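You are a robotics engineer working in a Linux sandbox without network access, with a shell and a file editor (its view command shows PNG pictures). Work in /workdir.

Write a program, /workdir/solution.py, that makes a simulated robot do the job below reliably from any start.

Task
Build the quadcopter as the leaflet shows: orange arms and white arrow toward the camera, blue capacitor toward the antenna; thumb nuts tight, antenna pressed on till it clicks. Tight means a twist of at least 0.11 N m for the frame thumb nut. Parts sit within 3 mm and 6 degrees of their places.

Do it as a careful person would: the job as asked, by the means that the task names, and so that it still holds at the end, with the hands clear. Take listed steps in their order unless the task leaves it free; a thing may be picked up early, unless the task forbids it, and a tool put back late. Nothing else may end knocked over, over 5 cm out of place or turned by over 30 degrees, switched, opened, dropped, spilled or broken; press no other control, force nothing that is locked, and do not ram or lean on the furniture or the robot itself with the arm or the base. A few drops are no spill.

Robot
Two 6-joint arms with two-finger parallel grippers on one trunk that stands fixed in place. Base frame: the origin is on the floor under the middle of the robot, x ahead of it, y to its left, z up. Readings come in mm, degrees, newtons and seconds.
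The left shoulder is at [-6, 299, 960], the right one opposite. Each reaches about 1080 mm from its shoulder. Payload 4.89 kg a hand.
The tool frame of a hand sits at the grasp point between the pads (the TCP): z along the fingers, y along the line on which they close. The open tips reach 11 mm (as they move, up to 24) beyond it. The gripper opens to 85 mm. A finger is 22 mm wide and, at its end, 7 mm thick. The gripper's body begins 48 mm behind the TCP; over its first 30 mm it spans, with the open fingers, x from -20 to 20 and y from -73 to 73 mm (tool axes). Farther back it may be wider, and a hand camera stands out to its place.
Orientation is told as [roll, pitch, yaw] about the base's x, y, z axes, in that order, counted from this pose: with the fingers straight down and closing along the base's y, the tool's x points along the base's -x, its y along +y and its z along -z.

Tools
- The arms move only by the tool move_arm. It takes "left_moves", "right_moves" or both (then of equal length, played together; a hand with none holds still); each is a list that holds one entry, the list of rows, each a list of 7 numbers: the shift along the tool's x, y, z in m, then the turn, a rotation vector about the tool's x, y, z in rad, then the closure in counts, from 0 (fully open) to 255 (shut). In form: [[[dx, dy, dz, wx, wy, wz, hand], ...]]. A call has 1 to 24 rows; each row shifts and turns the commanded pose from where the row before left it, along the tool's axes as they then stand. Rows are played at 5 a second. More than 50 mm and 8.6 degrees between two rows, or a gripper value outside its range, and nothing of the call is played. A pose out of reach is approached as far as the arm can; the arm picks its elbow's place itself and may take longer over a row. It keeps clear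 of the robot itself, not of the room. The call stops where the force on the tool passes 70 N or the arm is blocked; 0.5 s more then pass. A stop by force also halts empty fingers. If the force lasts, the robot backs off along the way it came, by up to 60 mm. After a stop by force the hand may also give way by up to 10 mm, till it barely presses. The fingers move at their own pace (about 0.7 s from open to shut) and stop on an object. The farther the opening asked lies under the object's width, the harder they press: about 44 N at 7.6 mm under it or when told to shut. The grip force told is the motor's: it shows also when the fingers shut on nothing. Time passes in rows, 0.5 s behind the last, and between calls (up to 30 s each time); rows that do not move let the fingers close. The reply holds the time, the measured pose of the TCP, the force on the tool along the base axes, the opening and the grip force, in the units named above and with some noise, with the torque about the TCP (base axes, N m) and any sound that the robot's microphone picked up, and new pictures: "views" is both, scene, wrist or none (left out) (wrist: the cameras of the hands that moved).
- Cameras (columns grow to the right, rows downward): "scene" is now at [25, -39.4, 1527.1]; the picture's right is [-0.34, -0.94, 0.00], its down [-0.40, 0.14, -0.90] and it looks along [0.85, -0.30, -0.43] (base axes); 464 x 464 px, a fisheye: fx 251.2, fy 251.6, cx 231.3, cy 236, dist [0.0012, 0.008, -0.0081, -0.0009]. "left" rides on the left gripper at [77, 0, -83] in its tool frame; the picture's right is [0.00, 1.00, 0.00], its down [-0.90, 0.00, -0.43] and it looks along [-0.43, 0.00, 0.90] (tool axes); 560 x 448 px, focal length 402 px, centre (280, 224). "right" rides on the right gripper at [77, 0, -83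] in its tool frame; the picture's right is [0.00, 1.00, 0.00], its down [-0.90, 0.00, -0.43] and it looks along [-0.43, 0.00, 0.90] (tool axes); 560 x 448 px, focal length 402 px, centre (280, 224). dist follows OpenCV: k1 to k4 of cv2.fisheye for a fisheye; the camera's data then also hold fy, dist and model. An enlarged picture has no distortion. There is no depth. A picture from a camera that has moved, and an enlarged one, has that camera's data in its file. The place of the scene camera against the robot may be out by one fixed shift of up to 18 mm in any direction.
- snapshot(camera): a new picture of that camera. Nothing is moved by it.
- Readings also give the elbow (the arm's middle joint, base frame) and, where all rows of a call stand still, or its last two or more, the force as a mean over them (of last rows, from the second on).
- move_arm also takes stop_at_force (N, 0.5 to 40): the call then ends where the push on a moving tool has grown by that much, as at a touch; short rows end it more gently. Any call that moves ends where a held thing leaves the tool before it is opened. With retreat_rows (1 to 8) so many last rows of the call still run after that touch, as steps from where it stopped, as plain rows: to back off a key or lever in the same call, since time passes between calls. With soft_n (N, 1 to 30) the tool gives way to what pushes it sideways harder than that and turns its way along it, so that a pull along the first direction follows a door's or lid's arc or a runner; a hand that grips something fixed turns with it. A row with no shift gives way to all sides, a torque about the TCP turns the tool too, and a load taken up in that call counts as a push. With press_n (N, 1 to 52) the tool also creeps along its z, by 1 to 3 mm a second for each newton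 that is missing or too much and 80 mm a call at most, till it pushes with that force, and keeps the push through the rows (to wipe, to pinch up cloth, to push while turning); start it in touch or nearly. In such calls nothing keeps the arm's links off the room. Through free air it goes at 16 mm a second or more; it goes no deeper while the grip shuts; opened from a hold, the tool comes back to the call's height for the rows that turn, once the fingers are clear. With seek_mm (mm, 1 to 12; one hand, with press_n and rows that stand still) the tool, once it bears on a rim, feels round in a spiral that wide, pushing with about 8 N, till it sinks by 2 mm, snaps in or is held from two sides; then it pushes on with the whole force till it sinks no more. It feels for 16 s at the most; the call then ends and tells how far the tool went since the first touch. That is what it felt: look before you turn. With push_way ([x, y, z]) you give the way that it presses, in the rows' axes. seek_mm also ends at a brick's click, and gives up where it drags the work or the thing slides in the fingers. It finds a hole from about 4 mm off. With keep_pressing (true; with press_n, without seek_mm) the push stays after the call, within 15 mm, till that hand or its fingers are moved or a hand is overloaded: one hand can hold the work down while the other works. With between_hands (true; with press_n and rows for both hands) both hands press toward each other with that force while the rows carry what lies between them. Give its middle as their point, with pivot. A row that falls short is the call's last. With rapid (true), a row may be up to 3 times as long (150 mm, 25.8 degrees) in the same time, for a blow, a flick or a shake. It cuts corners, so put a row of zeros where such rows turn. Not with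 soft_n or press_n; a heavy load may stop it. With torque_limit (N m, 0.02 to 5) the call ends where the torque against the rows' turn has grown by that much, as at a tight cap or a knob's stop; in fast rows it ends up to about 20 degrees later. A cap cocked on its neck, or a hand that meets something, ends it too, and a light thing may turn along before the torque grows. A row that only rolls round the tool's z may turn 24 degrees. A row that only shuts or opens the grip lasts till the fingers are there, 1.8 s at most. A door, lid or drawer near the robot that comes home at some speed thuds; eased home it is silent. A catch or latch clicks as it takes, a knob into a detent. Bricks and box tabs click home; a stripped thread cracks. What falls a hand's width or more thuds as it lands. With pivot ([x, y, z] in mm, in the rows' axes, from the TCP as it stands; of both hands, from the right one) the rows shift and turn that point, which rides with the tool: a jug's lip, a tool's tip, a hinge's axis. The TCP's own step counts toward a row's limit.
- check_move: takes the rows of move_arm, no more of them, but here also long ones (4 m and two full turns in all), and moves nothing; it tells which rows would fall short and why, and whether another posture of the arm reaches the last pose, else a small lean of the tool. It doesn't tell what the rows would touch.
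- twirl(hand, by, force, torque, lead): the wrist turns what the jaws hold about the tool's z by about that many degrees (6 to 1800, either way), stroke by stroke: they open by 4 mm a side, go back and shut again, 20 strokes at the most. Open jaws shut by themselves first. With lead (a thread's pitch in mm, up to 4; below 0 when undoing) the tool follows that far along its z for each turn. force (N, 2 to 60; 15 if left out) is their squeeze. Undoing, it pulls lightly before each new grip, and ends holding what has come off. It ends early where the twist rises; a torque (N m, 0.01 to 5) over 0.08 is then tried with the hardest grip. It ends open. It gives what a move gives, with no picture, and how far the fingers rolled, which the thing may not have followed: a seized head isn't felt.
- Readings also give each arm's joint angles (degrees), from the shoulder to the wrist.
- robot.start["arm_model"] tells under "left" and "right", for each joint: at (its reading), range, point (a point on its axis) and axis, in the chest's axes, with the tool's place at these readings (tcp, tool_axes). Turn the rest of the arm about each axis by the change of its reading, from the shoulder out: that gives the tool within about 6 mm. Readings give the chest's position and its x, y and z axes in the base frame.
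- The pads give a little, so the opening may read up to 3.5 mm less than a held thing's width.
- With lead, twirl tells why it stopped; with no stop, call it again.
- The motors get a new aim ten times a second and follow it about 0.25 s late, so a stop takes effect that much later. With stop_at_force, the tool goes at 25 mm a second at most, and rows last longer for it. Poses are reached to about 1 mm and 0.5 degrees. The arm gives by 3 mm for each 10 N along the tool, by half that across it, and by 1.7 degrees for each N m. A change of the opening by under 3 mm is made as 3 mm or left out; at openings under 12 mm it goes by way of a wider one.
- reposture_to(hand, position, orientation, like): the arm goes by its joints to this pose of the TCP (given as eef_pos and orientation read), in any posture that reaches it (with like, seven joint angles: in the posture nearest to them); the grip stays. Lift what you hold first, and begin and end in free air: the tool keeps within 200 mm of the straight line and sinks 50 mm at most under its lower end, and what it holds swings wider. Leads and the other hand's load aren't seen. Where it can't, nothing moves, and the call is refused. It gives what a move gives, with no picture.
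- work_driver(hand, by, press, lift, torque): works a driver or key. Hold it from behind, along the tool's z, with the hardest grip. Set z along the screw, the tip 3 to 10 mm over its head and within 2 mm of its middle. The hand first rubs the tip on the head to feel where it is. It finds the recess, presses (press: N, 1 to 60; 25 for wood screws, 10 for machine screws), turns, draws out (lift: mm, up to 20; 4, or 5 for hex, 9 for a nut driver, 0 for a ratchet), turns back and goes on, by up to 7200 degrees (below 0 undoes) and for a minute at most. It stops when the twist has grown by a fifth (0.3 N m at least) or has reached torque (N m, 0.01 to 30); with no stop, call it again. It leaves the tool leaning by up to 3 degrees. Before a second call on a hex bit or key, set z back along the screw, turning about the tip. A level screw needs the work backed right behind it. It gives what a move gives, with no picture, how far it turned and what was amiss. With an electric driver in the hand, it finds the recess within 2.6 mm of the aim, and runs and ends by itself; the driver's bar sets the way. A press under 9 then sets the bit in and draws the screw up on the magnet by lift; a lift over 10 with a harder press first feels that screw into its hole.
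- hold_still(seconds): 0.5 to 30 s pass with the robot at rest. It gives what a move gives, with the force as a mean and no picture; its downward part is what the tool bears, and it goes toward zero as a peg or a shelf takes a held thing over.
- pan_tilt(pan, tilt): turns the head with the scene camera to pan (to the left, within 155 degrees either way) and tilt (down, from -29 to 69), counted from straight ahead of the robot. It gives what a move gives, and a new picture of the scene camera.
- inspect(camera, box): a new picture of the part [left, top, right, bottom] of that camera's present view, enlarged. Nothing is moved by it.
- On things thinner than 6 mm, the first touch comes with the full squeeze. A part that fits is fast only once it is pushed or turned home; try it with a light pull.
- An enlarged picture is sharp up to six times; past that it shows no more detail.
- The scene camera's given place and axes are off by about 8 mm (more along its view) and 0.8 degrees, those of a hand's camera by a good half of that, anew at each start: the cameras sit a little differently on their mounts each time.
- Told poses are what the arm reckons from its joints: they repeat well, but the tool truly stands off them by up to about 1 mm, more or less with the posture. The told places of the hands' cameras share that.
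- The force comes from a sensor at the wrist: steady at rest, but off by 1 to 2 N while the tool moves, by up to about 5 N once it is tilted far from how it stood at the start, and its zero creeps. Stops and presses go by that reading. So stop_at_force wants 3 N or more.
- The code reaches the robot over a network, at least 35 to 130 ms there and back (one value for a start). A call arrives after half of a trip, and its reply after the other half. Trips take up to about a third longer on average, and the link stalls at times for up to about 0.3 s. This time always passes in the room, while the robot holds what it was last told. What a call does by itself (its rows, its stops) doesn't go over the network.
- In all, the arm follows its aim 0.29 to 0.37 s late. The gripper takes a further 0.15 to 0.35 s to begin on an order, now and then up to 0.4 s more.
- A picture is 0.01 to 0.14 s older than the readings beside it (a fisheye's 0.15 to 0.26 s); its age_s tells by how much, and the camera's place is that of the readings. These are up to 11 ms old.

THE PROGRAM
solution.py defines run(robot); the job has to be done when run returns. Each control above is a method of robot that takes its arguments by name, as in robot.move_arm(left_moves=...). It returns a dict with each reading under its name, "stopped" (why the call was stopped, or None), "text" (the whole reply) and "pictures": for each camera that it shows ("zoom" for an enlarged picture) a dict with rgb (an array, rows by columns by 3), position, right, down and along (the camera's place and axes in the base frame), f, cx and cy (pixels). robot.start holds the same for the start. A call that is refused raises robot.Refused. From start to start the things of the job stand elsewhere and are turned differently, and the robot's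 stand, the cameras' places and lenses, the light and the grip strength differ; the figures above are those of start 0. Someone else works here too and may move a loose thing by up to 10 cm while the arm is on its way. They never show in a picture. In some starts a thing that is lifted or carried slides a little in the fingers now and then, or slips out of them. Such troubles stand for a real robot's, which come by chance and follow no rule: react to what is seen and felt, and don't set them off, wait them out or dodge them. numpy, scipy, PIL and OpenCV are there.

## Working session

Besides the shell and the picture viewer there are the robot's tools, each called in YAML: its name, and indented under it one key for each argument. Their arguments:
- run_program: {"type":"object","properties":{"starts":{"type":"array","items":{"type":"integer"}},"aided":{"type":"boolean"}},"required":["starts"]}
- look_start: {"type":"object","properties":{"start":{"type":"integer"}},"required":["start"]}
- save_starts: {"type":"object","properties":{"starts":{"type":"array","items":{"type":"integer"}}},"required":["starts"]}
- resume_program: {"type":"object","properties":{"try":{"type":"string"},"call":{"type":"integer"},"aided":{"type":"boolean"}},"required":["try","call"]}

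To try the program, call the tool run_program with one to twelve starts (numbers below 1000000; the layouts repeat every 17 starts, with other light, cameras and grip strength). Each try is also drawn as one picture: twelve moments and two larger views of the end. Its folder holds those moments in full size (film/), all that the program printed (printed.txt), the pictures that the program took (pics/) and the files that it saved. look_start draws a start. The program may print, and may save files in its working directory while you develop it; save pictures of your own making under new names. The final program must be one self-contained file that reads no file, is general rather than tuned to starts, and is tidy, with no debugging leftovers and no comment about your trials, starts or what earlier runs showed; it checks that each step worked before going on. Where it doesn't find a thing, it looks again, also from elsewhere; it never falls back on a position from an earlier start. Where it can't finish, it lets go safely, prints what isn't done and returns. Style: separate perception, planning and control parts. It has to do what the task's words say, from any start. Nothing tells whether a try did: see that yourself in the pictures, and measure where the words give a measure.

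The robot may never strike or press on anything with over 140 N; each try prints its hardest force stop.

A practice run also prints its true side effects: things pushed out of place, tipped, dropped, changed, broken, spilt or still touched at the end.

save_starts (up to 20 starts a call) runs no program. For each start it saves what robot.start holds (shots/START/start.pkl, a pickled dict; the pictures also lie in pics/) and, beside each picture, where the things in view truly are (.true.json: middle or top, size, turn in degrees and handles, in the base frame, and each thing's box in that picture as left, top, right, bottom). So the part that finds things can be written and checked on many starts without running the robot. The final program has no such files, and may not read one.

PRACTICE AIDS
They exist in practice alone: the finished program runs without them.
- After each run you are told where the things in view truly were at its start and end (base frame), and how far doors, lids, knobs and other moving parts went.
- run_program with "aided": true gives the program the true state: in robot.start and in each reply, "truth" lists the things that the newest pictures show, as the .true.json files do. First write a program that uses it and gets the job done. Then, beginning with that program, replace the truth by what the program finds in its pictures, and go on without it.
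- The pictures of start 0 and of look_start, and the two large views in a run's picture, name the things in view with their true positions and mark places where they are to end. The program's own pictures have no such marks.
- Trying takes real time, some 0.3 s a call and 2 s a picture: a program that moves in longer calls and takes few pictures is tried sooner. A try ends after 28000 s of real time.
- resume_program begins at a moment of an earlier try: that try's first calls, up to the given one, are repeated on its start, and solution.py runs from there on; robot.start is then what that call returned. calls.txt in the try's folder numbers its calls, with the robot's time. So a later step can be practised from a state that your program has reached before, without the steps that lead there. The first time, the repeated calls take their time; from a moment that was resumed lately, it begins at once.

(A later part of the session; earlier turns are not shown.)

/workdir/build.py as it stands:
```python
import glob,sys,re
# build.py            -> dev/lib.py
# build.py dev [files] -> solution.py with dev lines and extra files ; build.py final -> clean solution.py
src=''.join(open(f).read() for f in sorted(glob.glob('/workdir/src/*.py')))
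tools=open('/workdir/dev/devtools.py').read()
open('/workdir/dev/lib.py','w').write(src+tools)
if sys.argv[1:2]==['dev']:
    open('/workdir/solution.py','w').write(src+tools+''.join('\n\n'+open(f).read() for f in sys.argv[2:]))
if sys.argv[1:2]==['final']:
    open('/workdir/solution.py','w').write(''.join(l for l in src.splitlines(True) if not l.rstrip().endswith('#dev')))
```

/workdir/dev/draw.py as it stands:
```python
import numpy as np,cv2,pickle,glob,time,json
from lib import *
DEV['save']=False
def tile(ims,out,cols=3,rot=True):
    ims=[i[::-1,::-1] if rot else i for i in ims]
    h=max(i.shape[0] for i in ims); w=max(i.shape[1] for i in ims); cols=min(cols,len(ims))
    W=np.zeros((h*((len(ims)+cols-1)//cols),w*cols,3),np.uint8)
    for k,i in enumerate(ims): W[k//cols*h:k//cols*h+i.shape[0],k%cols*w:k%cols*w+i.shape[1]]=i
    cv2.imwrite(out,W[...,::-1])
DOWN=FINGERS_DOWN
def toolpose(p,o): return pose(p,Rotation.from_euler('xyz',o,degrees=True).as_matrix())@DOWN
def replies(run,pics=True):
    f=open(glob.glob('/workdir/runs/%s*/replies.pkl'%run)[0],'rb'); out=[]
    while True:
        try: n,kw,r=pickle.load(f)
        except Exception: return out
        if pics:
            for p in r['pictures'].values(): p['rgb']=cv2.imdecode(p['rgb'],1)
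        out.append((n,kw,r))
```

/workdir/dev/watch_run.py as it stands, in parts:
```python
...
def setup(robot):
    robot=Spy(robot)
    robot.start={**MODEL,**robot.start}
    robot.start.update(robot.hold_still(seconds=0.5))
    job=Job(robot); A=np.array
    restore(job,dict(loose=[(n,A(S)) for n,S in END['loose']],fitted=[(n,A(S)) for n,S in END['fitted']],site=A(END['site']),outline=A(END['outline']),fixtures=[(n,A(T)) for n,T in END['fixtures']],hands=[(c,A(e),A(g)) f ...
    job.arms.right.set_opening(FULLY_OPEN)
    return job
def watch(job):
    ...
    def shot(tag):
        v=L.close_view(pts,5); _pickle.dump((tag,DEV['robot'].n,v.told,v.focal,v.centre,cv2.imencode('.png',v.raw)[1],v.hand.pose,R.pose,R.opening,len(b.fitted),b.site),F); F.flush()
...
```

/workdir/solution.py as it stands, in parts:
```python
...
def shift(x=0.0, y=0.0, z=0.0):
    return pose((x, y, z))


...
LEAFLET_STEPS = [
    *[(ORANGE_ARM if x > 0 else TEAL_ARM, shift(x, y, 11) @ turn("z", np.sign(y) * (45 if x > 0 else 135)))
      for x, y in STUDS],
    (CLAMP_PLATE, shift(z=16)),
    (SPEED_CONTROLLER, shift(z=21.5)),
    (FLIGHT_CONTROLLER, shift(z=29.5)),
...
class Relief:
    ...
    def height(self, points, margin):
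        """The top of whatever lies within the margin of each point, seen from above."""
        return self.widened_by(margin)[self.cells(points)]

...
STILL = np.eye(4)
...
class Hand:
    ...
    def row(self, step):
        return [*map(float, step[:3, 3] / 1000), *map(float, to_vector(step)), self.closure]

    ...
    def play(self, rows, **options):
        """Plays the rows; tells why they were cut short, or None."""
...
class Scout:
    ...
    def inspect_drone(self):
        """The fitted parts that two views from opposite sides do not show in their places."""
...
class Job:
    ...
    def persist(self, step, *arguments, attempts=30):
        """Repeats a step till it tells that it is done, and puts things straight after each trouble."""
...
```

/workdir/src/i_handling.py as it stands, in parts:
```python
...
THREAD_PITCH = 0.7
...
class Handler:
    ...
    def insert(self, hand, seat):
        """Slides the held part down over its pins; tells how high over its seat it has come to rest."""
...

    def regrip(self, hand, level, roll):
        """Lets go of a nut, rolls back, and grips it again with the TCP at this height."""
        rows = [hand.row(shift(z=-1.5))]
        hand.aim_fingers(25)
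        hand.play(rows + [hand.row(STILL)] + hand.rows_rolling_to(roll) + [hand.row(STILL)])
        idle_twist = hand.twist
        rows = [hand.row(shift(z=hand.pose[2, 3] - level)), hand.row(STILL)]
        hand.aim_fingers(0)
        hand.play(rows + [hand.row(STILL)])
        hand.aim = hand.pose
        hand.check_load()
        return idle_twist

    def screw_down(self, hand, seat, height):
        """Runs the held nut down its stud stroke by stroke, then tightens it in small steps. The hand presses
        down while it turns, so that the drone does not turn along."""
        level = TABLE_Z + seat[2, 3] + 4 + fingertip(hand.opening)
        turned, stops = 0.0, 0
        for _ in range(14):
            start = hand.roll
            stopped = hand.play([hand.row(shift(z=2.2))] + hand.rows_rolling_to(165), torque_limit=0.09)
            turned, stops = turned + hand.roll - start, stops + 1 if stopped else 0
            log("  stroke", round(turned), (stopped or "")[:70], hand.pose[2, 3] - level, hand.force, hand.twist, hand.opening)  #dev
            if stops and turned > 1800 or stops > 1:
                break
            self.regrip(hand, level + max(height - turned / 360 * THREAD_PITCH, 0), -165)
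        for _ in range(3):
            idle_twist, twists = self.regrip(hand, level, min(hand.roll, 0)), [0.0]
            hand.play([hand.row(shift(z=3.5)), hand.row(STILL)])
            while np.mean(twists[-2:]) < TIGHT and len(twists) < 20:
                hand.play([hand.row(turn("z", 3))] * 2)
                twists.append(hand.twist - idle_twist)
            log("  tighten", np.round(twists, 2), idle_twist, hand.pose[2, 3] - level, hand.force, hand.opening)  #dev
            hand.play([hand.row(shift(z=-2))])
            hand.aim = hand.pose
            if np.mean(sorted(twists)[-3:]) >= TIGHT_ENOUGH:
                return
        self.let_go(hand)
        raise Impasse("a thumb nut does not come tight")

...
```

```bash
cd /workdir && grep -n "NUT\b\|STUD" src_034/*.py | cut -c1-220; grep -n "def measure_held" -A62 src_034/d_bench.py; cat dev/t60.py; cat dev/t63.py; ls runs | tail -20
```

```text
src_034/b_shapes.py:10:STUDS = [(32.0 * a, 21.0 * b) for a, b in CORNERS]
src_034/b_shapes.py:15:STUD_TOP = 55.0
src_034/b_shapes.py:134:    for x, y in STUDS:
src_034/b_shapes.py:138:                   turned([(4.06, 43.2), (4.06, STUD_TOP - 1.2), (1.9, STUD_TOP)], "steel", (x, y)),
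src_034/b_shapes.py:160:    holes = [circle(4.45, at) for at in STUDS] + [circle(16.2)]
src_034/b_shapes.py:209:    holes = [circle(4.45, at) for at in STUDS]
src_034/bb_kinds.py:200:NUT = Kind("thumb nut", nut_pieces(), "gold",
src_034/bb_kinds.py:219:      for x, y in STUDS],
src_034/bb_kinds.py:224:    *[(STANDOFF, shift(x, y, 18.5)) for x, y in STUDS],
src_034/bb_kinds.py:226:    *[(NUT, shift(*STUDS[corner], 49)) for corner in (0, 2, 1, 3)],
src_034/cd_searching.py:77:    heights = anchors[:, 2] - lowest_points(kind, frames) + TABLE_Z + STUD_TOP * rng.random(count) ** 2
src_034/d_bench.py:249:        if kind is not NUT or not fits:
src_034/d_bench.py:342:        parts = [part for part in self.fitted if part.kind in (*MOTOR_ARMS, TOP_PLATE, NUT, ANTENNA)]
src_034/h_looking.py:6:STUDY_YAWS = (65, 0, -65)
src_034/h_looking.py:71:            views += [hand.wide_view() for yaw in STUDY_YAWS
src_034/i_handling.py:132:        above = max(kind.slide + 4, STUD_TOP + 8 - seat[2, 3]) + 25
src_034/i_handling.py:155:            if height < (NUT_START if kind is NUT else 2.2):
src_034/i_handling.py:215:        if part.kind is NUT:
src_034/i_handling.py:219:        if part.kind not in (NUT, ANTENNA):
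src_034/i_handling.py:220:            points = [*place(self.bench.site @ seat, part.kind.vertices), *place(self.bench.site, at_height(STUDS, 0))]
src_034/j_job.py:108:            if kind not in (NUT, ANTENNA) and kind.alike(part.pose, bench.site @ seat, 2.5, 5):   # fallen into place
296:    def measure_held(self, part, view, exactly):
297-        """Measures a part in the fingers. If it has slid between them, it is looked for in their plane;
298-        but one view tells that exactly only of a part that shows much edge."""
299-        tool, others = view.hand.pose, self.bodies()
300-        tilt = 0.2 if part.kind.round else 1.5
301-        fit = fit_body(part, [view], belief((0.7, 0.4, 0.4), (0.5, tilt, 0.5), tool), (1.5, 0.8, 0.5), others)
302-        log(" held", fmte(inverse(tool) @ fit.pose @ inverse(part.pose) @ tool), fit.support, fit.length)  #dev
303-        if fit.support < GOOD_FIT:
304-            pads = tool @ shift(z=15)
305-            firmness = belief((3, 0.4, 3), (0.5, 6, 0.5), tool, pads[:3, 3] - part.pose[:3, 3])
306-            slides = [pads @ shift(x, 0, z) @ turn("y", angle) @ inverse(pads)
307-                      for x, z, angle in itertools.product((-4, 0, 4), (0, 4), (-8, 0, 8))]
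308-            slid = max((fit_body(part.at(slide @ part.pose), [view], firmness, (3, 1.5, 0.8, 0.5), others)
309-                        for slide in slides), key=lambda option: option.support)
310-            log("   slid?", fmte(inverse(pads) @ slid.pose @ inverse(part.pose) @ pads), slid.support, slid.length)  #dev
311-            fit = slid if slid.support > fit.support + 0.12 else fit
312-            if exactly and fit is slid and fit.length < 100:
313-                raise Trouble(f"the {part.kind.name} has slid in the fingers")
314-        show("held", [view], [part.at(fit.pose)], others)  #dev
315-        if fit.support < FAIR_FIT:
316-            raise Trouble(f"the {part.kind.name} does not sit in the fingers as it should")
317-        part.pose = fit.pose
318-
319-    def measure_together(self, part, view):
320-        """Measures the drone and the part above it in one view, so that the camera's errors cancel."""
321-        beliefs = [belief((0.7, 0.7, 0.15), (0.05, 0.05, 0.5)),
322-                   belief((0.5, 0.3, 0.3), (0.3, 0.1 if part.kind.round else 0.7, 0.3), view.hand.pose)]
323-        drone, held = fit_bodies([self.drone(), part], [view], beliefs, (1.5, 0.8, 0.5))
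324-        log(" hover drone", fmte(inverse(self.site) @ drone.pose), drone.support, drone.length, "part", fmte(inverse(view.hand.pose) @ held.pose @ inverse(part.pose) @ view.hand.pose), held.support, held.length)  #dev
325-        show("hover", [view], [self.drone().at(drone.pose), part.at(held.pose)])  #dev
326-        self.site, part.pose = drone.pose, held.pose
327-        return min(drone.support, held.support)
328-
329-    def is_seated(self, part, seat, view):
330-        """Whether the view shows the part all the way down on its pins."""
331-        beliefs = [belief((1, 1, 0.15), (0.05, 0.05, 1)), belief((1, 1, 2), (0.7, 0.7, 1.5), self.site)]
332-        drone, fit = fit_bodies([self.drone(), part.at(self.site @ seat)], [view], beliefs, (2.5, 1.2, 0.6))
333-        log(" seated", part.kind.name, fmte(inverse(drone.pose @ seat) @ fit.pose), fit.support, fit.length, "drone", fmt(drone.pose), drone.support, drone.length)  #dev
334-        show("seated", [view], [part.at(fit.pose), self.drone().at(drone.pose)])  #dev
335-        self.site, part.pose = drone.pose if drone.support > FAIR_FIT else self.site, fit.pose
336-        miss = (fit.pose - self.site @ seat)[:3, 3]
337-        return fit.support > FAIR_FIT and np.linalg.norm(miss[:2]) < 2 and miss[2] < 2.5
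338-
339-    def out_of_place(self, views):
340-        """The parts on the outside of the drone that none of the views shows in their places."""
341-        sights = [self.sight(view) for view in views]
342-        parts = [part for part in self.fitted if part.kind in (*MOTOR_ARMS, TOP_PLATE, NUT, ANTENNA)]
343-        log(" final", [(p.kind.name, [round(float(s.match(p.at(self.site @ p.seat), 2).key), 2) for s in sights]) for p in parts])  #dev
344-        return [part for part in parts
345-                if not any(sight.match(part.at(self.site @ part.seat), 2).key > 0.4 for sight in sights)]
346-
347-    def calibrate(self, part, views):
348-        """Fits the camera's mount so that all views agree on where a part rests. The last view is the new one."""
349-        match = self.sight(views[-1]).match(part, 20)
350-        if not match.present or len(views) > 1 and distance(match.pose, part.pose) > 12:
351-            raise Trouble(f"the {part.kind.name} is not where it was")
352-        if len(views) == 1:
353-            part.pose = match.pose
354-        body, firmness = self.resting(part)
355-        fit = fit_bodies([body], views, [firmness], (6, 3, 1.5, 0.7), self.bodies(but=[part]), calibrate=True)[0]
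356-        log("   calibrate", len(views), distance(match.pose, part.pose), fmt(fit.pose), fit.support, fmte(views[0].eye.error))  #dev
357-        part.pose = fit.pose
358-        return fit.support
from fp import *
import sys
for run in sys.argv[1:]:
    P=Pics(run); P.survey(); b=P.b; b.loose=[]
    names=[n for n in P.names if n.endswith('_right')][-2:]
    views=[P.view(n) for n in names]
    core=Shape(BOTTOM_PLATE.pieces+[p.moved(s) for k,s in LEAFLET_STEPS[4:] for p in k.pieces])
    full=FINISHED_DRONE
    s=b.sight(views[0]); spot=views[0].on_plane(np.array([280,224.]),TABLE_Z+30)
    m=s.best_match(full,[shift(spot[0],spot[1],TABLE_Z)@turn('z',a) for a in range(0,360,10)],60,10)
    site=shift(*m.pose[:2,3],TABLE_Z)@turn('z',heading(m.pose))
    arms=[Body(k,site@st) for k,st in LEAFLET_STEPS[:4]]
    f=fit_body(Body(core,site),views,belief((4,4,.15),(.05,.05,4)),(6,3,1.5,0.8,0.5),arms); site=f.pose
    out=[]
    for k,st in LEAFLET_STEPS[:4]:
        g=site@st
        fa=fit_body(Body(k,g),views,belief((.3,.3,.3),(.3,.5,4),g,g[:3,:3]@np.array([-7.5,0,0])),(6,3,1.5,0.8,0.5),[Body(core,site)])
        rel=inverse(g)@fa.pose
        out.append('%5.1f deg %4.1f mm (%.2f)'%(heading(rel),np.linalg.norm(place(rel,k.centre)-k.centre),fa.support))
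    print(run,'site %.1f %.1f %.1f sup %.2f |'%(*site[:2,3],heading(site),f.support),' | '.join(out),flush=True)
# state after the top plate of a final-build run
from fp import *
import sys,pickle,lib
lib.DEV['quiet']=True
run=sys.argv[1]
P=Pics(run); P.survey(); b=P.b; loose=[(q.kind.name,q.pose.tolist()) for q in b.of_kind(NUT,ANTENNA)]; print([(n,np.round(T)[:3,3]) for n,T in loose])
site=shift(float(sys.argv[2]),float(sys.argv[3]),TABLE_Z)@turn('z',float(sys.argv[4]))
d=dict(loose=loose,fitted=[(k.name,S.tolist()) for k,S in [(BOTTOM_PLATE,np.eye(4))]+LEAFLET_STEPS[:13]],site=site.tolist(),outline=b.outline.tolist(),fixtures=[(q.shape.name,q.pose.tolist()) for q in b.fixtures],hands=[(0,P.eyes[s].error.tolist(),np.asarray(P.eyes[s].gains).tolist()) for s in('left','right')])
open('/workdir/dev/mid_%s.py'%run[-3:],'w').write('END=%r\n'%d)
030_start219
030_start220
031_start204
031_start208
031_start211
031_start216
032_start211
032_start216
032_start217
032_start218
033_start306
033_start307
033_start308
033_start309
034_start310
034_start311
034_start312
034_start313
035_start310
036_start310
```

```bash
cd /workdir && grep -n "plan\| shut\| held\|hover\|lined\|insert\|tighten" runs/036_start310/printed.txt | cut -c1-210 | head -60; sed -n 196,204p src_034/bb_kinds.py; grep -n "def nut_pieces" -A14 src_034/b_shapes.py
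```

```text
                slide=36.5, turns=ROUND + [shift(z=28) @ turn("x", 180) @ spin for spin in ROUND],
                rests=[np.eye(4), turn("y", 90)])
TOP_PLATE = Kind("top plate", top_plate_pieces(), "black", grips(58, PLATE_SPOTS, SHALLOW, [0], deepest=-5),
                 slide=8.5, turns=HALF_TURNS, rests=FLAT_RESTS, perch=9)
NUT = Kind("thumb nut", nut_pieces(), "gold",
           grips(17, [(0, 3, 0)], [0], [0])
           + grips(17, [(x, z, 0.1 + abs(x) / 6 + (z - 3) / 3) for x in (0, 4, -4, 7.5, -7.5) for z in (3, 6)],
                   (0, 12, 24, 36), [0], fits=False),
           slide=6, turns=ROUND, rests=[np.eye(4), turn("y", 90), UPSIDE_DOWN])
215:def nut_pieces():
216-    return [turned([(13, 0), (13, 2.8)], "gold"), turned([(17.9, 2.8), (17.9, 11.9)], "gold"),
217-            bore(4.15, 11.9), bore(4.15, 0)]
218-
219-
220-def antenna_pieces():
221-    return [turned([(12.5, 0), (12.5, 10.7)], "gold"), turned([(12, 10.7), (12, 18), (6, 20)], "black"),
222-            turned([(5.1, 20), (5.1, 53)], "black"),
223-            turned([(6.3, 53), (17.7, 57.4), (17.7, 69.9), (14.6, 72)], "red")]
224-
225-
226-def tray_pieces(length, ribs, pegs=()):
227-    """A tray whose x axis points away from the robot, with its label at the near side."""
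228-    a, b, rim = 112, length / 2, 10.5
229-    pieces = [slab(rounded(rectangle(-a, a, -b, b), 8), 0, TRAY_FLOOR, "tray"),
```

```bash
cd /workdir && ls runs/036_start310 runs/032_start218; wc runs/036_start310/printed.txt; head -c 1500 runs/036_start310/printed.txt; ls runs/036_start310/*.txt runs/036_start310/*/ | head -30
```

```text
runs/032_start218:
calls.txt
film
film.png
log.txt
o0040_cal0.jpg
o0040_cal1.jpg
o0040_cal2.jpg
o0040_cal3.jpg
o0040_cal4.jpg
o0040_cal5.jpg
o0040_cal6.jpg
o0040_cal7.jpg
o0057_cal0.jpg
o0057_cal1.jpg
o0057_cal2.jpg
o0057_cal3.jpg
o0057_cal4.jpg
o0057_cal5.jpg
o0057_cal6.jpg
o0057_cal7.jpg
o0064_take0.jpg
o0064_take1.jpg
o0069_held0.jpg
o0071_held0.jpg
o0082_take0.jpg
o0082_take1.jpg
o0087_held0.jpg
o0090_drone0.jpg
o0090_held0.jpg
o0094_hover0.jpg
o0102_seated0.jpg
o0108_take0.jpg
o0108_take1.jpg
o0113_held0.jpg
o0116_drone0.jpg
o0116_held0.jpg
o0120_hover0.jpg
o0127_seated0.jpg
o0133_take0.jpg
o0133_take1.jpg
o0138_held0.jpg
o0141_drone0.jpg
o0141_held0.jpg
o0145_hover0.jpg
o0154_seated0.jpg
o0161_take0.jpg
o0161_take1.jpg
o0166_held0.jpg
o0168_held0.jpg
o0181_take0.jpg
o0181_take1.jpg
o0186_held0.jpg
o0188_drone0.jpg
o0188_held0.jpg
o0192_hover0.jpg
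o0202_seated0.jpg
o0208_take0.jpg
o0208_take1.jpg
o0213_held0.jpg
o0216_drone0.jpg
o0216_held0.jpg
o0220_hover0.jpg
o0229_seated0.jpg
o0236_take0.jpg
o0236_take1.jpg
o0242_held0.jpg
o0244_drone0.jpg
o0244_held0.jpg
o0248_hover0.jpg
o0255_seated0.jpg
o0261_take0.jpg
o0261_take1.jpg
o0267_held0.jpg
o0269_held0.jpg
o0280_take0.jpg
o0280_take1.jpg
o0286_take0.jpg
o0286_take1.jpg
o0292_held0.jpg
o0294_drone0.jpg
o0294_held0.jpg
o0298_hover0.jpg
o0306_seated0.jpg
o0312_take0.jpg
o0312_take1.jpg
o0317_held0.jpg
o0320_drone0.jpg
o0320_held0.jpg
o0324_hover0.jpg
o0331_seated0.jpg
o0337_take0.jpg
o0337_take1.jpg
o0342_held0.jpg
o0344_drone0.jpg
o0344_held0.jpg
o0348_hover0.jpg
o0357_seated0.jpg
o0363_take0.jpg
o0363_take1.jpg
o0368_held0.jpg
o0370_drone0.jpg
o0370_held0.jpg
o0374_hover0.jpg
o0382_seated0.jpg
o0388_take0.jpg
o0388_take1.jpg
o0393_held0.jpg
o0396_drone0.jpg
o0396_held0.jpg
o0400_hover0.jpg
o0408_seated0.jpg
o0415_take0.jpg
o0415_take1.jpg
o0420_held0.jpg
o0423_drone0.jpg
o0423_held0.jpg
o0427_hover0.jpg
o0434_seated0.jpg
o0440_take0.jpg
o0440_take1.jpg
o0446_held0.jpg
o0449_drone0.jpg
o0449_held0.jpg
o0453_hover0.jpg
o0460_seated0.jpg
o0466_take0.jpg
o0466_take1.jpg
o0471_held0.jpg
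o0473_drone0.jpg
o0473_held0.jpg
o0477_hover0.jpg
o0517_take0.jpg
o0517_take1.jpg
o0522_held0.jpg
o0524_drone0.jpg
o0524_held0.jpg
o0528_hover0.jpg
o0572_take0.jpg
o0572_take1.jpg
o0577_held0.jpg
o0579_held0.jpg
o0590_take0.jpg
o0590_take1.jpg
o0595_held0.jpg
o0597_drone0.jpg
o0597_held0.jpg
o0601_hover0.jpg
o0645_take0.jpg
o0645_take1.jpg
o0650_held0.jpg
o0652_held0.jpg
o0663_take0.jpg
o0663_take1.jpg
o0668_held0.jpg
o0671_drone0.jpg
o0671_held0.jpg
o0675_hover0.jpg
o0724_take0.jpg
o0724_take1.jpg
o0729_held0.jpg
o0731_held0.jpg
o0743_take0.jpg
o0743_take1.jpg
o0748_held0.jpg
o0750_drone0.jpg
o0750_held0.jpg
o0754_hover0.jpg
o0772_drone0.jpg
o0774_drone0.jpg
pics
printed.txt
replies.pkl
shows.pkl
solution.py
state_1.pkl
state_10.pkl
state_11.pkl
state_12.pkl
state_13.pkl
state_14.pkl
state_15.pkl
state_16.pkl
state_17.pkl
state_18.pkl
state_2.pkl
state_3.pkl
state_4.pkl
state_5.pkl
state_6.pkl
state_7.pkl
state_8.pkl
state_9.pkl
state_c102.pkl
state_c127.pkl
state_c154.pkl
state_c173.pkl
state_c202.pkl
state_c229.pkl
state_c255.pkl
state_c274.pkl
state_c280.pkl
state_c306.pkl
state_c331.pkl
state_c357.pkl
state_c382.pkl
state_c408.pkl
state_c434.pkl
state_c460.pkl
state_c511.pkl
state_c565.pkl
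state_c57.pkl
state_c584.pkl
state_c639.pkl
state_c657.pkl
state_c717.pkl
state_c736.pkl
state_c76.pkl
state_survey.pkl

runs/036_start310:
calls.txt
film
film.png
log.txt
o0012_take0.jpg
o0012_take1.jpg
o0017_held0.jpg
o0019_drone0.jpg
o0019_held0.jpg
o0025_hover0.jpg
o0109_take0.jpg
o0109_take1.jpg
o0114_held0.jpg
o0116_drone0.jpg
o0116_held0.jpg
o0122_hover0.jpg
o0206_take0.jpg
o0206_take1.jpg
o0212_held0.jpg
o0215_drone0.jpg
o0215_held0.jpg
o0221_hover0.jpg
o0305_take0.jpg
o0305_take1.jpg
o0310_held0.jpg
o0312_held0.jpg
o0323_take0.jpg
o0323_take1.jpg
o0328_held0.jpg
o0330_drone0.jpg
o0330_held0.jpg
o0336_hover0.jpg
o0413_drone0.jpg
o0415_drone0.jpg
pics
printed.txt
replies.pkl
shows.pkl
solution.py
state_c103.pkl
state_c200.pkl
state_c299.pkl
state_c317.pkl
state_c6.pkl
watch.pkl
0 0 0 runs/036_start310/printed.txt
runs/036_start310/calls.txt
runs/036_start310/log.txt
runs/036_start310/printed.txt

runs/036_start310/film/:
00_0s.png
01_67s.png
02_106s.png
03_183s.png
04_292s.png
05_414s.png
06_576s.png
07_796s.png
08_1090s.png
09_1277s.png
10_1495s.png
11_1663s.png

runs/036_start310/pics/:
564_zoom.json
564_zoom.png
570_zoom.json
570_zoom.png
573_right.json
573_right.png
574_zoom.json
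574_zoom.png
576_zoom.json
576_zoom.png
581_zoom.json
```

```bash
cd /workdir && grep -n "plan\| shut\| down\| held\|hover\|lined\|insert\|tighten" runs/036_start310/log.txt | cut -c1-210 | head -60; echo; sed -n 1,12p runs/036_start310/calls.txt | cut -c1-300
```

```text
2:#6 plan thumb nut right 0.00 (743.78 -526.46 744.21 y-4.97 l0.00) True (768.40 -269.20 789.00 y-0.00 l0.00) grip 17 [0.00 0.00 -27.52 | 0.00 0.00 0.00] 5.00
14:#14  down [-0.44 -0.10 0.26 | 0.20 0.20 -0.17] [-0.5  0.2  1.3]
15:#15  shut 18.50 [-0.44 -0.10 0.36 | 0.20 0.20 -0.17] [-0.4  0.2  1.3]
16:#17  held [-0.50 -0.04 -0.02 | 0.05 0.03 0.02] 1.00 52.72
18:#19  held [0.01 0.02 -0.01 | 0.07 0.01 0.01] 1.00 50.62
19:#25  hover drone [0.01 -0.11 0.18 | 0.02 -0.01 -0.04] 0.89 591.63 part [0.15 -0.10 0.04 | 0.00 0.00 0.01] 0.99 50.42
20:#29    lined up 1 [-0.14  0.15]
21:#35  insert thumb nut 0 True at 3.72 [-0.57 0.33 3.70 | 0.14 0.27 -0.41] [-0.1  0.1  1.9]
30:#97   tighten [0.   0.12 0.11 0.14 0.18 0.18 0.25] 0.00 0.43 [-2.7 -0.6  8.9] 17.20
31:#103 plan thumb nut right 0.01 (743.50 -568.01 744.04 y2.48 l0.00) True (810.61 -333.14 789.23 y0.09 l0.05) grip 17 [0.00 0.00 -27.52 | 0.00 0.00 0.00] 5.00
41:#111  down [0.21 -0.03 0.23 | 0.20 -0.20 -0.02] [-0.2  0.4  1.1]
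42:#112  shut 18.10 [0.26 -0.17 0.33 | -0.30 -0.10 -0.02] [-0.4  0.4  1.1]
43:#114  held [-0.28 -0.31 -0.02 | -0.08 0.03 0.02] 0.99 51.64
45:#116  held [0.04 0.16 0.06 | 0.05 0.02 -0.00] 1.00 48.76
46:#122  hover drone [0.07 0.32 -0.00 | -0.02 0.01 -0.01] 0.96 235.95 part [0.08 -0.04 0.04 | -0.02 0.01 -0.00] 0.95 48.23
47:#124    lined up 0 [ 0.25 -0.25]
48:#130  insert thumb nut 0 True at 3.38 [0.31 -0.29 3.33 | 0.10 0.11 -0.11] [0.  0.1 2.4]
57:#194   tighten [0.   0.09 0.09 0.12 0.15 0.16 0.19 0.19] -0.01 0.43 [-2.3  0.   8.7] 17.20
58:#200 plan thumb nut right 0.50 (686.06 -676.42 742.49 y0.75 l4.21) True (810.79 -269.63 789.27 y-1.13 l0.08) grip 17 [0.00 0.00 -27.52 | 0.00 0.00 0.00] 5.00
68:#209  down [0.36 0.06 0.32 | 0.09 -0.00 0.15] [-0.3 -0.1  0.8]
69:#210  shut 18.50 [0.36 0.16 0.42 | 0.09 -0.10 0.15] [-0.4  0.1  1.2]
70:#212  held [0.31 -0.12 0.24 | -0.07 0.02 0.02] 0.99 52.38
72:#215  held [-0.13 -0.02 -0.02 | -0.01 0.01 0.01] 0.97 37.57
73:#221  hover drone [0.31 0.32 -0.11 | 0.01 0.02 -0.17] 0.96 233.00 part [0.01 -0.05 0.05 | -0.01 0.01 0.00] 0.96 49.95
74:#223    lined up 0 [-0.15 -0.04]
75:#229  insert thumb nut 0 True at 4.21 [0.09 0.38 4.19 | 0.25 -0.05 -0.17] [0.2 0.3 2.6]
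84:#293   tighten [0.   0.08 0.09 0.13 0.15 0.17 0.18 0.24] 0.00 -0.06 [-1.3 -0.1  6.6] 17.20
85:#299 plan thumb nut right 4.87 (722.66 -469.64 744.01 y-1.05 l0.00) False (830.00 -500.00 744.02 y-15.00 l0.00) grip 17 [-5.10 0.00 -31.23 | 0.00 12.00 0.00] 5.00
95:#307  down [0.76 0.34 -0.56 | -0.03 0.11 0.14] [-0.5  0.8  1.5]
96:#308  shut 17.20 [-0.05 0.58 -0.53 | -0.03 0.11 0.14] [-0.6  0.7  1.5]
97:#310  held [0.62 -0.21 0.37 | -0.05 -0.02 0.00] 0.86 44.77
98:#312  held [0.08 -0.04 0.13 | -0.03 -0.01 -0.00] 0.83 41.23
100:#317 plan thumb nut right 0.04 (830.22 -499.96 743.98 y-14.79 l0.32) True (767.63 -332.78 788.94 y-1.61 l0.03) grip 17 [0.00 0.00 -27.52 | 0.00 0.00 0.00] 5.00
108:#325  down [-0.88 0.64 -0.06 | -0.10 0.20 -0.28] [-0.3  0.2  1.5]
109:#326  shut 17.20 [-0.88 0.64 -0.16 | -0.10 0.20 -0.28] [-0.3  0.3  1.4]
110:#328  held [-0.63 -0.17 -0.07 | -0.02 0.04 0.01] 0.99 47.70
112:#330  held [0.16 -0.06 0.06 | 0.01 0.00 -0.01] 1.00 32.69
113:#336  hover drone [0.54 0.22 -0.11 | -0.13 -0.02 0.12] 0.77 523.37 part [0.07 0.04 0.00 | 0.01 0.01 0.01] 0.99 47.18
114:#338    lined up 0 [-0.01  0.27]
115:#344  insert thumb nut 0 True at 3.77 [0.12 0.15 3.81 | 0.23 0.19 0.05] [-0.3  0.4  2.4]
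124:#404   tighten [0.   0.09 0.11 0.14 0.18 0.2 ] 0.02 0.18 [-2.7  0.5  9.1] 17.20

1 1.6 s move_arm
2 3.3 s move_arm
3 5.9 s move_arm
4 6.1 s snapshot
5 8.1 s move_arm
6 8.2 s snapshot
7 10.4 s move_arm
8 10.6 s snapshot
9 12.6 s move_arm
10 12.7 s snapshot
11 13.7 s move_arm
12 17.9 s move_arm
```

```bash
cd /workdir && rm -rf src_036 && cp -r src src_036 && cp src_034/*.py src/ && python3 - <<'E'
import sys
sys.path.insert(0,'/workdir/dev'); from sub import *
sub('i_handling.py','''    def regrip(self, hand, level, roll):
        """Lets go of a nut, rolls back, and grips it again with the TCP at this height."""
        rows = [hand.row(shift(z=-1.5))]
''','''    def regrip(self, hand, level, roll, ease=1.5):
        """Eases the push on a nut, lets go, rolls back, and grips it again with the TCP at this height."""
        rows = [hand.row(shift(z=-ease))]
''')
sub('i_handling.py','''        """Runs the held nut down its stud stroke by stroke, then tightens it in small steps. The hand presses
        down while it turns, so that the drone does not turn along."""''','''        """Runs the held nut down its stud, then tightens it in small steps. Each stroke is nearly a whole turn and
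        the hand presses down meanwhile, so that the drone is not pushed aside or turned along."""''')
sub('i_handling.py','''        for _ in range(14):
            start = hand.roll
''','''        for stroke in range(14):
            self.regrip(hand, level + max(height - turned / 360 * THREAD_PITCH, 0), -165, 1.5 * bool(stroke))
            start = hand.roll
''')
sub('i_handling.py','''                break
            self.regrip(hand, level + max(height - turned / 360 * THREAD_PITCH, 0), -165)
''','''                break
''')
sub('i_handling.py','hand.play([hand.row(shift(z=3.5)), hand.row(STILL)])','hand.play([hand.row(shift(z=4.8)), hand.row(STILL)])')
sub('i_handling.py','''            hand.play([hand.row(shift(z=-2))])''','''            hand.play([hand.row(shift(z=-3.3))])''')
E
diff src/i_handling.py src_034/i_handling.py
cat > dev/w1.py <<'E'
def run(robot):
    job=setup(robot); shot=watch(job)
    for kind,seat in LEAFLET_STEPS[13:17]:
        job.persist(job.advance,kind,seat); shot('fitted')
    job.scout.inspect_drone()
E
python3 build.py dev dev/mid_310.py dev/watch_run.py dev/w1.py && python3 -m py_compile solution.py && echo ok
```

```text
161,163c161,163
<     def regrip(self, hand, level, roll, ease=1.5):
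<         """Eases the push on a nut, lets go, rolls back, and grips it again with the TCP at this height."""
<         rows = [hand.row(shift(z=-ease))]
---
>     def regrip(self, hand, level, roll):
>         """Lets go of a nut, rolls back, and grips it again with the TCP at this height."""
>         rows = [hand.row(shift(z=-1.5))]
175,176c175,176
<         """Runs the held nut down its stud, then tightens it in small steps. Each stroke is nearly a whole turn and
<         the hand presses down meanwhile, so that the drone is not pushed aside or turned along."""
---
>         """Runs the held nut down its stud stroke by stroke, then tightens it in small steps. The hand presses
>         down while it turns, so that the drone does not turn along."""
179,180c179
<         for stroke in range(14):
<             self.regrip(hand, level + max(height - turned / 360 * THREAD_PITCH, 0), -165, 1.5 * bool(stroke))
---
>         for _ in range(14):
186a186
>             self.regrip(hand, level + max(height - turned / 360 * THREAD_PITCH, 0), -165)
189c189
<             hand.play([hand.row(shift(z=4.8)), hand.row(STILL)])
---
>             hand.play([hand.row(shift(z=3.5)), hand.row(STILL)])
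194c194
<             hand.play([hand.row(shift(z=-3.3))])
---
>             hand.play([hand.row(shift(z=-2))])
ok
```

resume_program:
  try: "034_start310"
  call: 516

```text
start 310: the program ran to its end; ended at 1657 s after 419 calls; force stops 0; side effects: none; picture: runs/037_start310/film.png
truly, at the start (base frame, mm): bottom plate middle [853.0, -244.0, 767.0], turned 109.0 degrees; orange motor arm middle [743.0, -3.0, 769.0], turned -90.0 degrees; standoff middle [758.0, -485.0, 758.0], turned -61.0 degrees; orange motor arm middle [843.0, -3.0, 769.0], turned -90.0 degrees; teal motor arm middle [793.0, -3.0, 769.0], turned -90.0 degrees; standoff middle [728.0, -655.0, 758.0], turned 111.0 degrees; teal motor arm middle [893.0, -3.0, 769.0], turned -90.0 degrees; standoff middle [692.0, -534.0, 754.0], turned -69.0 degrees; clamp plate middle [838.0, -718.0, 767.0], turned 43.0 degrees; speed controller board middle [838.0, -490.0, 749.0], turned -89.0 degrees; flight controller board middle [896.0, -495.0, 748.0], turned -89.0 degrees; nose camera middle [991.0, 106.0, 753.0], turned -109.0 degrees; top plate middle [822.0, -691.0, 755.0], turned 1.0 degrees; frame thumb nut middle [719.0, -474.0, 750.0], turned 112.0 degrees; frame thumb nut middle [745.0, -526.0, 750.0], turned -89.0 degrees; frame thumb nut middle [687.0, -676.0, 746.0], turned -26.0 degrees
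truly, at the end (base frame, mm): bottom plate middle [789.0, -310.0, 767.0], turned 88.0 degrees; orange motor arm middle [735.0, -235.0, 765.0], turned 134.0 degrees; orange motor arm middle [847.0, -236.0, 765.0], turned 45.0 degrees; standoff middle [768.0, -334.0, 772.0], turned 20.0 degrees; teal motor arm middle [845.0, -370.0, 765.0], turned -45.0 degrees; standoff middle [769.0, -271.0, 772.0], turned 55.0 degrees; teal motor arm middle [732.0, -369.0, 765.0], turned -136.0 degrees; standoff middle [812.0, -271.0, 772.0], turned 31.0 degrees; clamp plate middle [790.0, -303.0, 768.0], turned -92.0 degrees; speed controller board middle [789.0, -311.0, 766.0], turned 88.0 degrees; flight controller board middle [789.0, -302.0, 773.0], turned 88.0 degrees; nose camera middle [791.0, -237.0, 764.0], turned 88.0 degrees; top plate middle [790.0, -303.0, 788.0], turned -92.0 degrees; frame thumb nut middle [768.0, -334.0, 795.0], turned 81.0 degrees; frame thumb nut middle [770.0, -270.0, 795.0], turned -109.0 degrees; frame thumb nut middle [812.0, -272.0, 795.0], turned -77.0 degrees
```

```bash
cd /workdir && cp dev/final_033.py solution.py && python3 build.py >/dev/null && python3 dev/t64.py 037_start310 > /tmp/a2.txt; awk 'NR<=22 || /fitted|STOP|2 rows/' /tmp/a2.txt | cut -c1-130; grep -n "stroke\|tighten\|insert" runs/037_start310/log.txt | cut -c1-190
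```

```text
  6   0.0   0.0  0.00 |  0.3  0.4  0.2  0.1 | begin
 22   0.1   0.0  0.15 |  0.1  0.2 -0.4 -0.1 | 6 rows roll 1 w 18 z 828.2 F [-0.4  0.3  1.3] T 0.01 
 24   0.1   0.1  0.11 |  0.2  0.3 -0.4  0.0 | 3 rows roll 1 w 18 z 825.1 F [-0.4  0.   1. ] T -0.01 
 27   0.1   0.0  0.09 |  0.1  0.3 -0.3 -0.0 | 4 rows roll 1 w 18 z 823.9 F [0.1 0.2 1.4] T -0.01 
 29  -0.5   0.0  0.24 | -0.1 -0.1 -0.2 -0.0 | 5 rows roll 2 w 18 z 820.1 F [-1.7  0.   2.4] T 0.01 
 31  -0.5   0.0  0.23 | -0.1 -0.1 -0.2 -0.1 | 1 rows roll 2 w 18 z 820.0 F [-0.8  0.   4.1] T 0.00 
 33  -0.5   0.1  0.24 |  0.0 -0.1 -0.1  0.0 | 8 rows roll 2 w 18 z 820.1 F [-0.1  0.3  2.6] T 0.00 STOP
 35  -0.4  -0.2  0.20 | -0.1  0.1 -0.1 -0.1 | 11 rows roll -165 w 25 z 820.1 F [-0.2  0.2  1. ] T 0.00 
 37  -0.5  -0.1  0.14 | -0.0  0.0  0.0  0.0 | 3 rows roll -165 w 18 z 820.2 F [-0.1 -0.3  0.9] T -0.01 
 39  -0.4   0.1 -0.88 |  1.2  1.4  1.5  1.0 | 16 rows roll 165 w 17 z 819.5 F [-0.2  3.2  3. ] T 0.02 
 41  -0.3   0.0 -0.82 |  1.1  1.3  1.2  0.9 | 18 rows roll -165 w 25 z 819.8 F [-0.3  0.   1.1] T -0.01 
 43  -0.5  -0.5 -0.51 |  0.5  1.1  0.9  0.4 | 3 rows roll -165 w 18 z 820.7 F [-0.8  0.5  2.1] T 0.00 
 45  -0.5  -0.4 -0.59 |  0.6  1.1  0.8  0.5 | 16 rows roll 165 w 18 z 820.1 F [-2.   0.5  5.5] T 0.01 
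 47  -0.3  -0.6 -0.54 |  0.6  1.2  1.0  0.4 | 18 rows roll -165 w 25 z 819.8 F [-0.5  0.3  1.1] T 0.00 
 49  -0.4  -0.5 -0.54 |  0.6  1.1  0.9  0.4 | 3 rows roll -165 w 18 z 819.8 F [-0.4  0.2  1.4] T 0.01 
 51  -0.5  -0.3 -0.61 |  0.7  1.2  0.8  0.6 | 16 rows roll 165 w 18 z 818.9 F [-2.   0.1  5. ] T 0.01 
 53  -0.3  -0.4 -0.64 |  0.7  1.3  1.1  0.5 | 18 rows roll -165 w 25 z 818.8 F [-0.2  0.2  1.1] T 0.01 
 55  -0.4  -0.4 -0.58 |  0.5  1.2  1.0  0.5 | 3 rows roll -165 w 17 z 818.9 F [-0.7  1.5  1.1] T 0.01 
 57  -0.5  -0.2 -0.68 |  0.7  1.3  0.8  0.6 | 16 rows roll 165 w 17 z 818.4 F [-1.6  0.4  3. ] T 0.00 
 59  -0.3  -0.4 -0.64 |  0.7  1.3  0.9  0.5 | 18 rows roll -165 w 25 z 818.4 F [-0.1  0.2  0.7] T 0.02 
 61  -0.3  -0.5 -0.62 |  0.7  1.2  1.1  0.5 | 3 rows roll -164 w 18 z 818.6 F [-0.3  0.3  0.7] T 0.02 
 63  -0.4  -0.3 -0.69 |  0.8  1.3  0.9  0.6 | 16 rows roll 164 w 18 z 817.8 F [-2.1 -0.2  4.9] T 0.02 
 75  -0.2  -0.5 -0.62 |  0.6  1.3  1.1  0.4 | 16 rows roll 33 w 17 z 816.7 F [-0.9 -0.2  1.2] T -0.03 STOP
 81  -0.4  -0.3 -0.69 |  0.8  1.4  0.9  0.6 | 2 rows roll -3 w 18 z 817.0 F [-2.8 -0.1  8.7] T 0.02 
 83  -0.4  -0.3 -0.72 |  0.8  1.4  1.2  0.6 | 2 rows roll 3 w 18 z 817.0 F [-2.8 -0.3  9. ] T 0.09 
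 85  -0.4  -0.5 -0.78 |  0.7  1.5  1.3  0.7 | 2 rows roll 8 w 18 z 817.0 F [-2.8 -0.3  8.6] T 0.13 
 87  -0.3  -0.4 -0.74 |  0.7  1.5  1.1  0.5 | 2 rows roll 15 w 18 z 817.0 F [-2.7 -0.4  8.5] T 0.17 
 89  -0.2  -0.4 -0.84 |  0.7  1.6  1.4  0.6 | 2 rows roll 20 w 18 z 817.0 F [-3.  -0.1  9.2] T 0.17 
 91  -0.1  -0.5 -0.82 |  0.8  1.6  1.3  0.5 | 2 rows roll 26 w 18 z 817.0 F [-3.  -0.1  8.5] T 0.20 
 93  -0.1  -0.4 -0.85 |  0.7  1.6  1.4  0.5 | 2 rows roll 32 w 18 z 817.0 F [-3.  -0.5  8.9] T 0.23 
 99  -0.0  -0.4 -0.98 |  0.7  1.6  1.2  0.6 | fitted
136   0.2  -0.7 -0.99 |  0.9  1.6  1.7  0.8 | 8 rows roll -3 w 18 z 820.2 F [-0.6  0.1  2. ] T 0.02 STOP
178  -0.6  -1.1 -1.31 |  0.8  1.6  1.5  0.8 | 16 rows roll 27 w 17 z 816.8 F [-0.1 -0.2  1.8] T -0.06 STOP
184  -0.6  -1.1 -1.32 |  0.8  1.7  1.2  0.8 | 2 rows roll -0 w 18 z 818.1 F [-3.1 -0.1 10.9] T 0.01 
186  -0.6  -1.1 -1.35 |  0.8  1.7  1.3  0.8 | 2 rows roll 5 w 18 z 818.1 F [-3.  -0.2 10.6] T 0.09 
188  -0.5  -1.1 -1.31 |  0.9  1.6  1.3  0.8 | 2 rows roll 11 w 18 z 818.1 F [-2.9 -0.6 10.8] T 0.09 
190  -0.5  -1.1 -1.32 |  0.9  1.7  1.6  0.8 | 2 rows roll 17 w 18 z 818.1 F [-2.8 -0.1 10.7] T 0.13 
192  -0.5  -1.0 -1.34 |  0.9  1.6  1.4  0.8 | 2 rows roll 23 w 18 z 818.1 F [-3.2 -0.5 10.5] T 0.14 
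194  -0.5  -1.0 -1.32 |  0.9  1.7  1.5  0.8 | 2 rows roll 29 w 18 z 818.1 F [-3.3 -0.3 10.7] T 0.16 
196  -0.4  -1.0 -1.33 |  0.8  1.6  1.4  0.8 | 2 rows roll 35 w 18 z 818.1 F [-3.1 -0.2 10.7] T 0.20 
198  -0.3  -0.9 -1.37 |  0.9  1.7  1.4  0.9 | 2 rows roll 41 w 18 z 818.1 F [-3.3 -0.3 10.6] T 0.22 
204  -0.4  -1.0 -1.42 |  1.0  1.6  1.6  0.9 | fitted
233  -0.9  -1.0 -1.41 |  0.7  1.7  1.8  0.8 | 8 rows roll 2 w 18 z 820.9 F [-0.3  0.1  2.3] T 0.01 STOP
275  -0.1  -0.7 -1.57 |  0.9  1.7  1.6  0.9 | 16 rows roll 41 w 17 z 817.6 F [0.8 0.2 1.4] T -0.05 STOP
281  -0.1  -0.8 -1.51 |  0.9  1.6  1.6  0.8 | 2 rows roll -1 w 17 z 817.8 F [-2.6 -0.2 10.9] T 0.04 
283  -0.1  -0.8 -1.54 |  0.9  1.7  1.6  0.8 | 2 rows roll 5 w 17 z 817.8 F [-2.7  0.1 10.8] T 0.11 
285  -0.0  -0.9 -1.54 |  0.9  1.6  1.6  0.7 | 2 rows roll 11 w 17 z 817.8 F [-2.5 -0.2 10.8] T 0.15 
287  -0.0  -0.9 -1.58 |  0.8  1.7  1.6  0.8 | 2 rows roll 17 w 17 z 817.8 F [-2.7 -0.3 10.7] T 0.17 
289   0.0  -0.9 -1.62 |  0.8  1.7  1.7  0.8 | 2 rows roll 23 w 17 z 817.8 F [-2.7 -0.1 11. ] T 0.18 
291   0.0  -0.9 -1.67 |  0.8  1.8  1.7  0.9 | 2 rows roll 29 w 17 z 817.8 F [-2.7 -0.6 10.9] T 0.21 
293   0.1  -0.8 -1.66 |  0.8  1.7  1.7  0.8 | 2 rows roll 35 w 17 z 817.8 F [-2.8  0.1 10.7] T 0.25 
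299   0.1  -0.7 -1.72 |  0.9  1.8  1.6  0.9 | fitted
344  -0.5  -0.2 -1.33 |  0.5  1.0  1.1  0.8 | 8 rows roll -3 w 17 z 817.8 F [-0.1  0.3  1.5] T 0.03 STOP
386  -0.7  -0.9 -1.52 |  0.9  1.0  1.2  0.9 | 16 rows roll 30 w 17 z 816.8 F [0.1 0.4 1.4] T -0.14 STOP
392  -0.8  -0.9 -1.51 |  0.7  1.0  1.2  1.0 | 2 rows roll -1 w 18 z 817.6 F [-3.1 -0.1 11.5] T 0.03 
394  -0.8  -0.9 -1.58 |  0.8  1.1  1.3  1.0 | 2 rows roll 4 w 18 z 817.6 F [-3.4 -0.2 11. ] T 0.20 
396  -0.8  -1.0 -1.61 |  0.8  1.0  1.3  1.0 | 2 rows roll 10 w 18 z 817.5 F [-2.8 -0.2 11. ] T 0.21 
404  -0.6  -0.9 -1.51 |  0.7  1.0  1.1  1.0 | 2 rows roll 0 w 18 z 817.3 F [-2.5  0.3  9. ] T 0.08 
406  -0.6  -1.0 -1.54 |  0.7  1.1  1.1  0.9 | 2 rows roll 6 w 18 z 817.3 F [-2.5  0.   8.8] T 0.29 
408  -0.6  -1.0 -1.64 |  0.9  1.2  1.3  1.0 | 2 rows roll 12 w 18 z 817.3 F [-2.8 -0.2  9.1] T 0.29 
414  -0.5  -1.2 -1.66 |  0.7  1.2  1.3  1.0 | fitted
22:#33  insert thumb nut 0 True at 3.46 [-0.20 -0.01 3.46 | -0.08 0.07 -0.24] [-0.1  0.3  2.6]
23:#39   stroke 330  2.03 [-0.2  3.2  3. ] 0.02 17.20
24:#45   stroke 660  2.63 [-2.   0.5  5.5] 0.01 18.50
25:#51   stroke 990  1.43 [-2.   0.1  5. ] 0.01 18.10
26:#57   stroke 1319  0.93 [-1.6  0.4  3. ] 0.00 16.80
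27:#63   stroke 1648  0.33 [-2.1 -0.2  4.9] 0.02 18.10
28:#69   stroke 1978  -0.37 [-1.5  0.1  5.2] 0.02 18.50
29:#75   stroke 2176 stopped in row 12 (right hand): the torque grew by the amount asked; t -0.77 [-0.9 -0.2  1.2] -0.03 17.20
30:#93   tighten [0.   0.08 0.12 0.16 0.16 0.19 0.22] 0.01 -0.47 [-3.  -0.5  8.9] 18.10
47:#136  insert thumb nut 0 True at 3.59 [0.00 0.16 3.53 | 0.26 0.03 0.26] [-0.6  0.1  2. ]
48:#142   stroke 330  2.90 [-2.  -1.5  5. ] 0.01 18.10
49:#148   stroke 659  2.60 [-2.9 -2.1  4.6] 0.01 18.50
50:#154   stroke 989  1.80 [-0.4  0.   5.1] 0.02 17.20
51:#160   stroke 1319  0.70 [-1.   0.4  3.7] 0.01 18.10
52:#166   stroke 1649  0.70 [-1.6  0.5  5. ] 0.03 18.50
53:#172   stroke 1979  -0.10 [-0.6  0.4  3.6] 0.02 17.20
54:#178   stroke 2171 stopped in row 11 (right hand): the torque grew by the amount asked; t -0.70 [-0.1 -0.2  1.8] -0.06 17.20
55:#198   tighten [0.   0.09 0.09 0.13 0.14 0.16 0.2  0.22] 0.00 0.60 [-3.3 -0.3 10.6] 18.50
73:#233  insert thumb nut 0 True at 4.57 [-0.35 -0.09 4.56 | 0.09 0.05 0.17] [-0.3  0.1  2.3]
74:#239   stroke 330  3.33 [0.  0.1 3.7] 0.01 18.50
75:#245   stroke 660  3.23 [-1.4  0.1  5. ] 0.03 18.10
76:#251   stroke 989  2.63 [-0.2  0.2  3.6] 0.02 17.20
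77:#257   stroke 1319  2.13 [-0.6  0.4  3.5] 0.01 18.10
78:#263   stroke 1649  1.63 [-1.4  0.   5.1] 0.02 18.10
79:#269   stroke 1979  0.53 [-0.3  0.4  3.4] 0.02 16.80
80:#275   stroke 2185 stopped in row 12 (right hand): the torque grew by the amount asked; t 0.13 [0.8 0.2 1.4] -0.05 17.20
81:#293   tighten [0.   0.1  0.14 0.16 0.17 0.2  0.24] 0.01 0.33 [-2.8  0.1 10.7] 17.20
113:#344  insert thumb nut 0 True at 2.06 [-0.26 0.23 2.10 | 0.14 0.25 0.29] [-0.1  0.3  1.5]
114:#350   stroke 329  1.54 [-1.6  0.7  5.2] 0.02 18.50
115:#356   stroke 659  0.84 [-1.5  0.6  5.4] 0.02 16.80
116:#362   stroke 988  -0.06 [-1.2  1.   5.4] 0.03 18.10
117:#368   stroke 1317  -0.76 [-0.8  0.7  3.6] 0.02 18.50
118:#374   stroke 1647  -0.06 [-1.1  0.5  5. ] 0.02 17.20
119:#380   stroke 1977  -0.76 [-1.3  0.3  5. ] 0.03 18.10
120:#386   stroke 2171 stopped in row 12 (right hand): the torque grew by the amount asked; t -0.76 [0.1 0.4 1.4] -0.14 17.20
121:#396   tighten [0.   0.19 0.2 ] 0.01 -0.06 [-2.8 -0.2 11. ] 18.50
122:#408   tighten [0.   0.26 0.26] 0.03 -0.26 [-2.8 -0.2  9.1] 17.60
```

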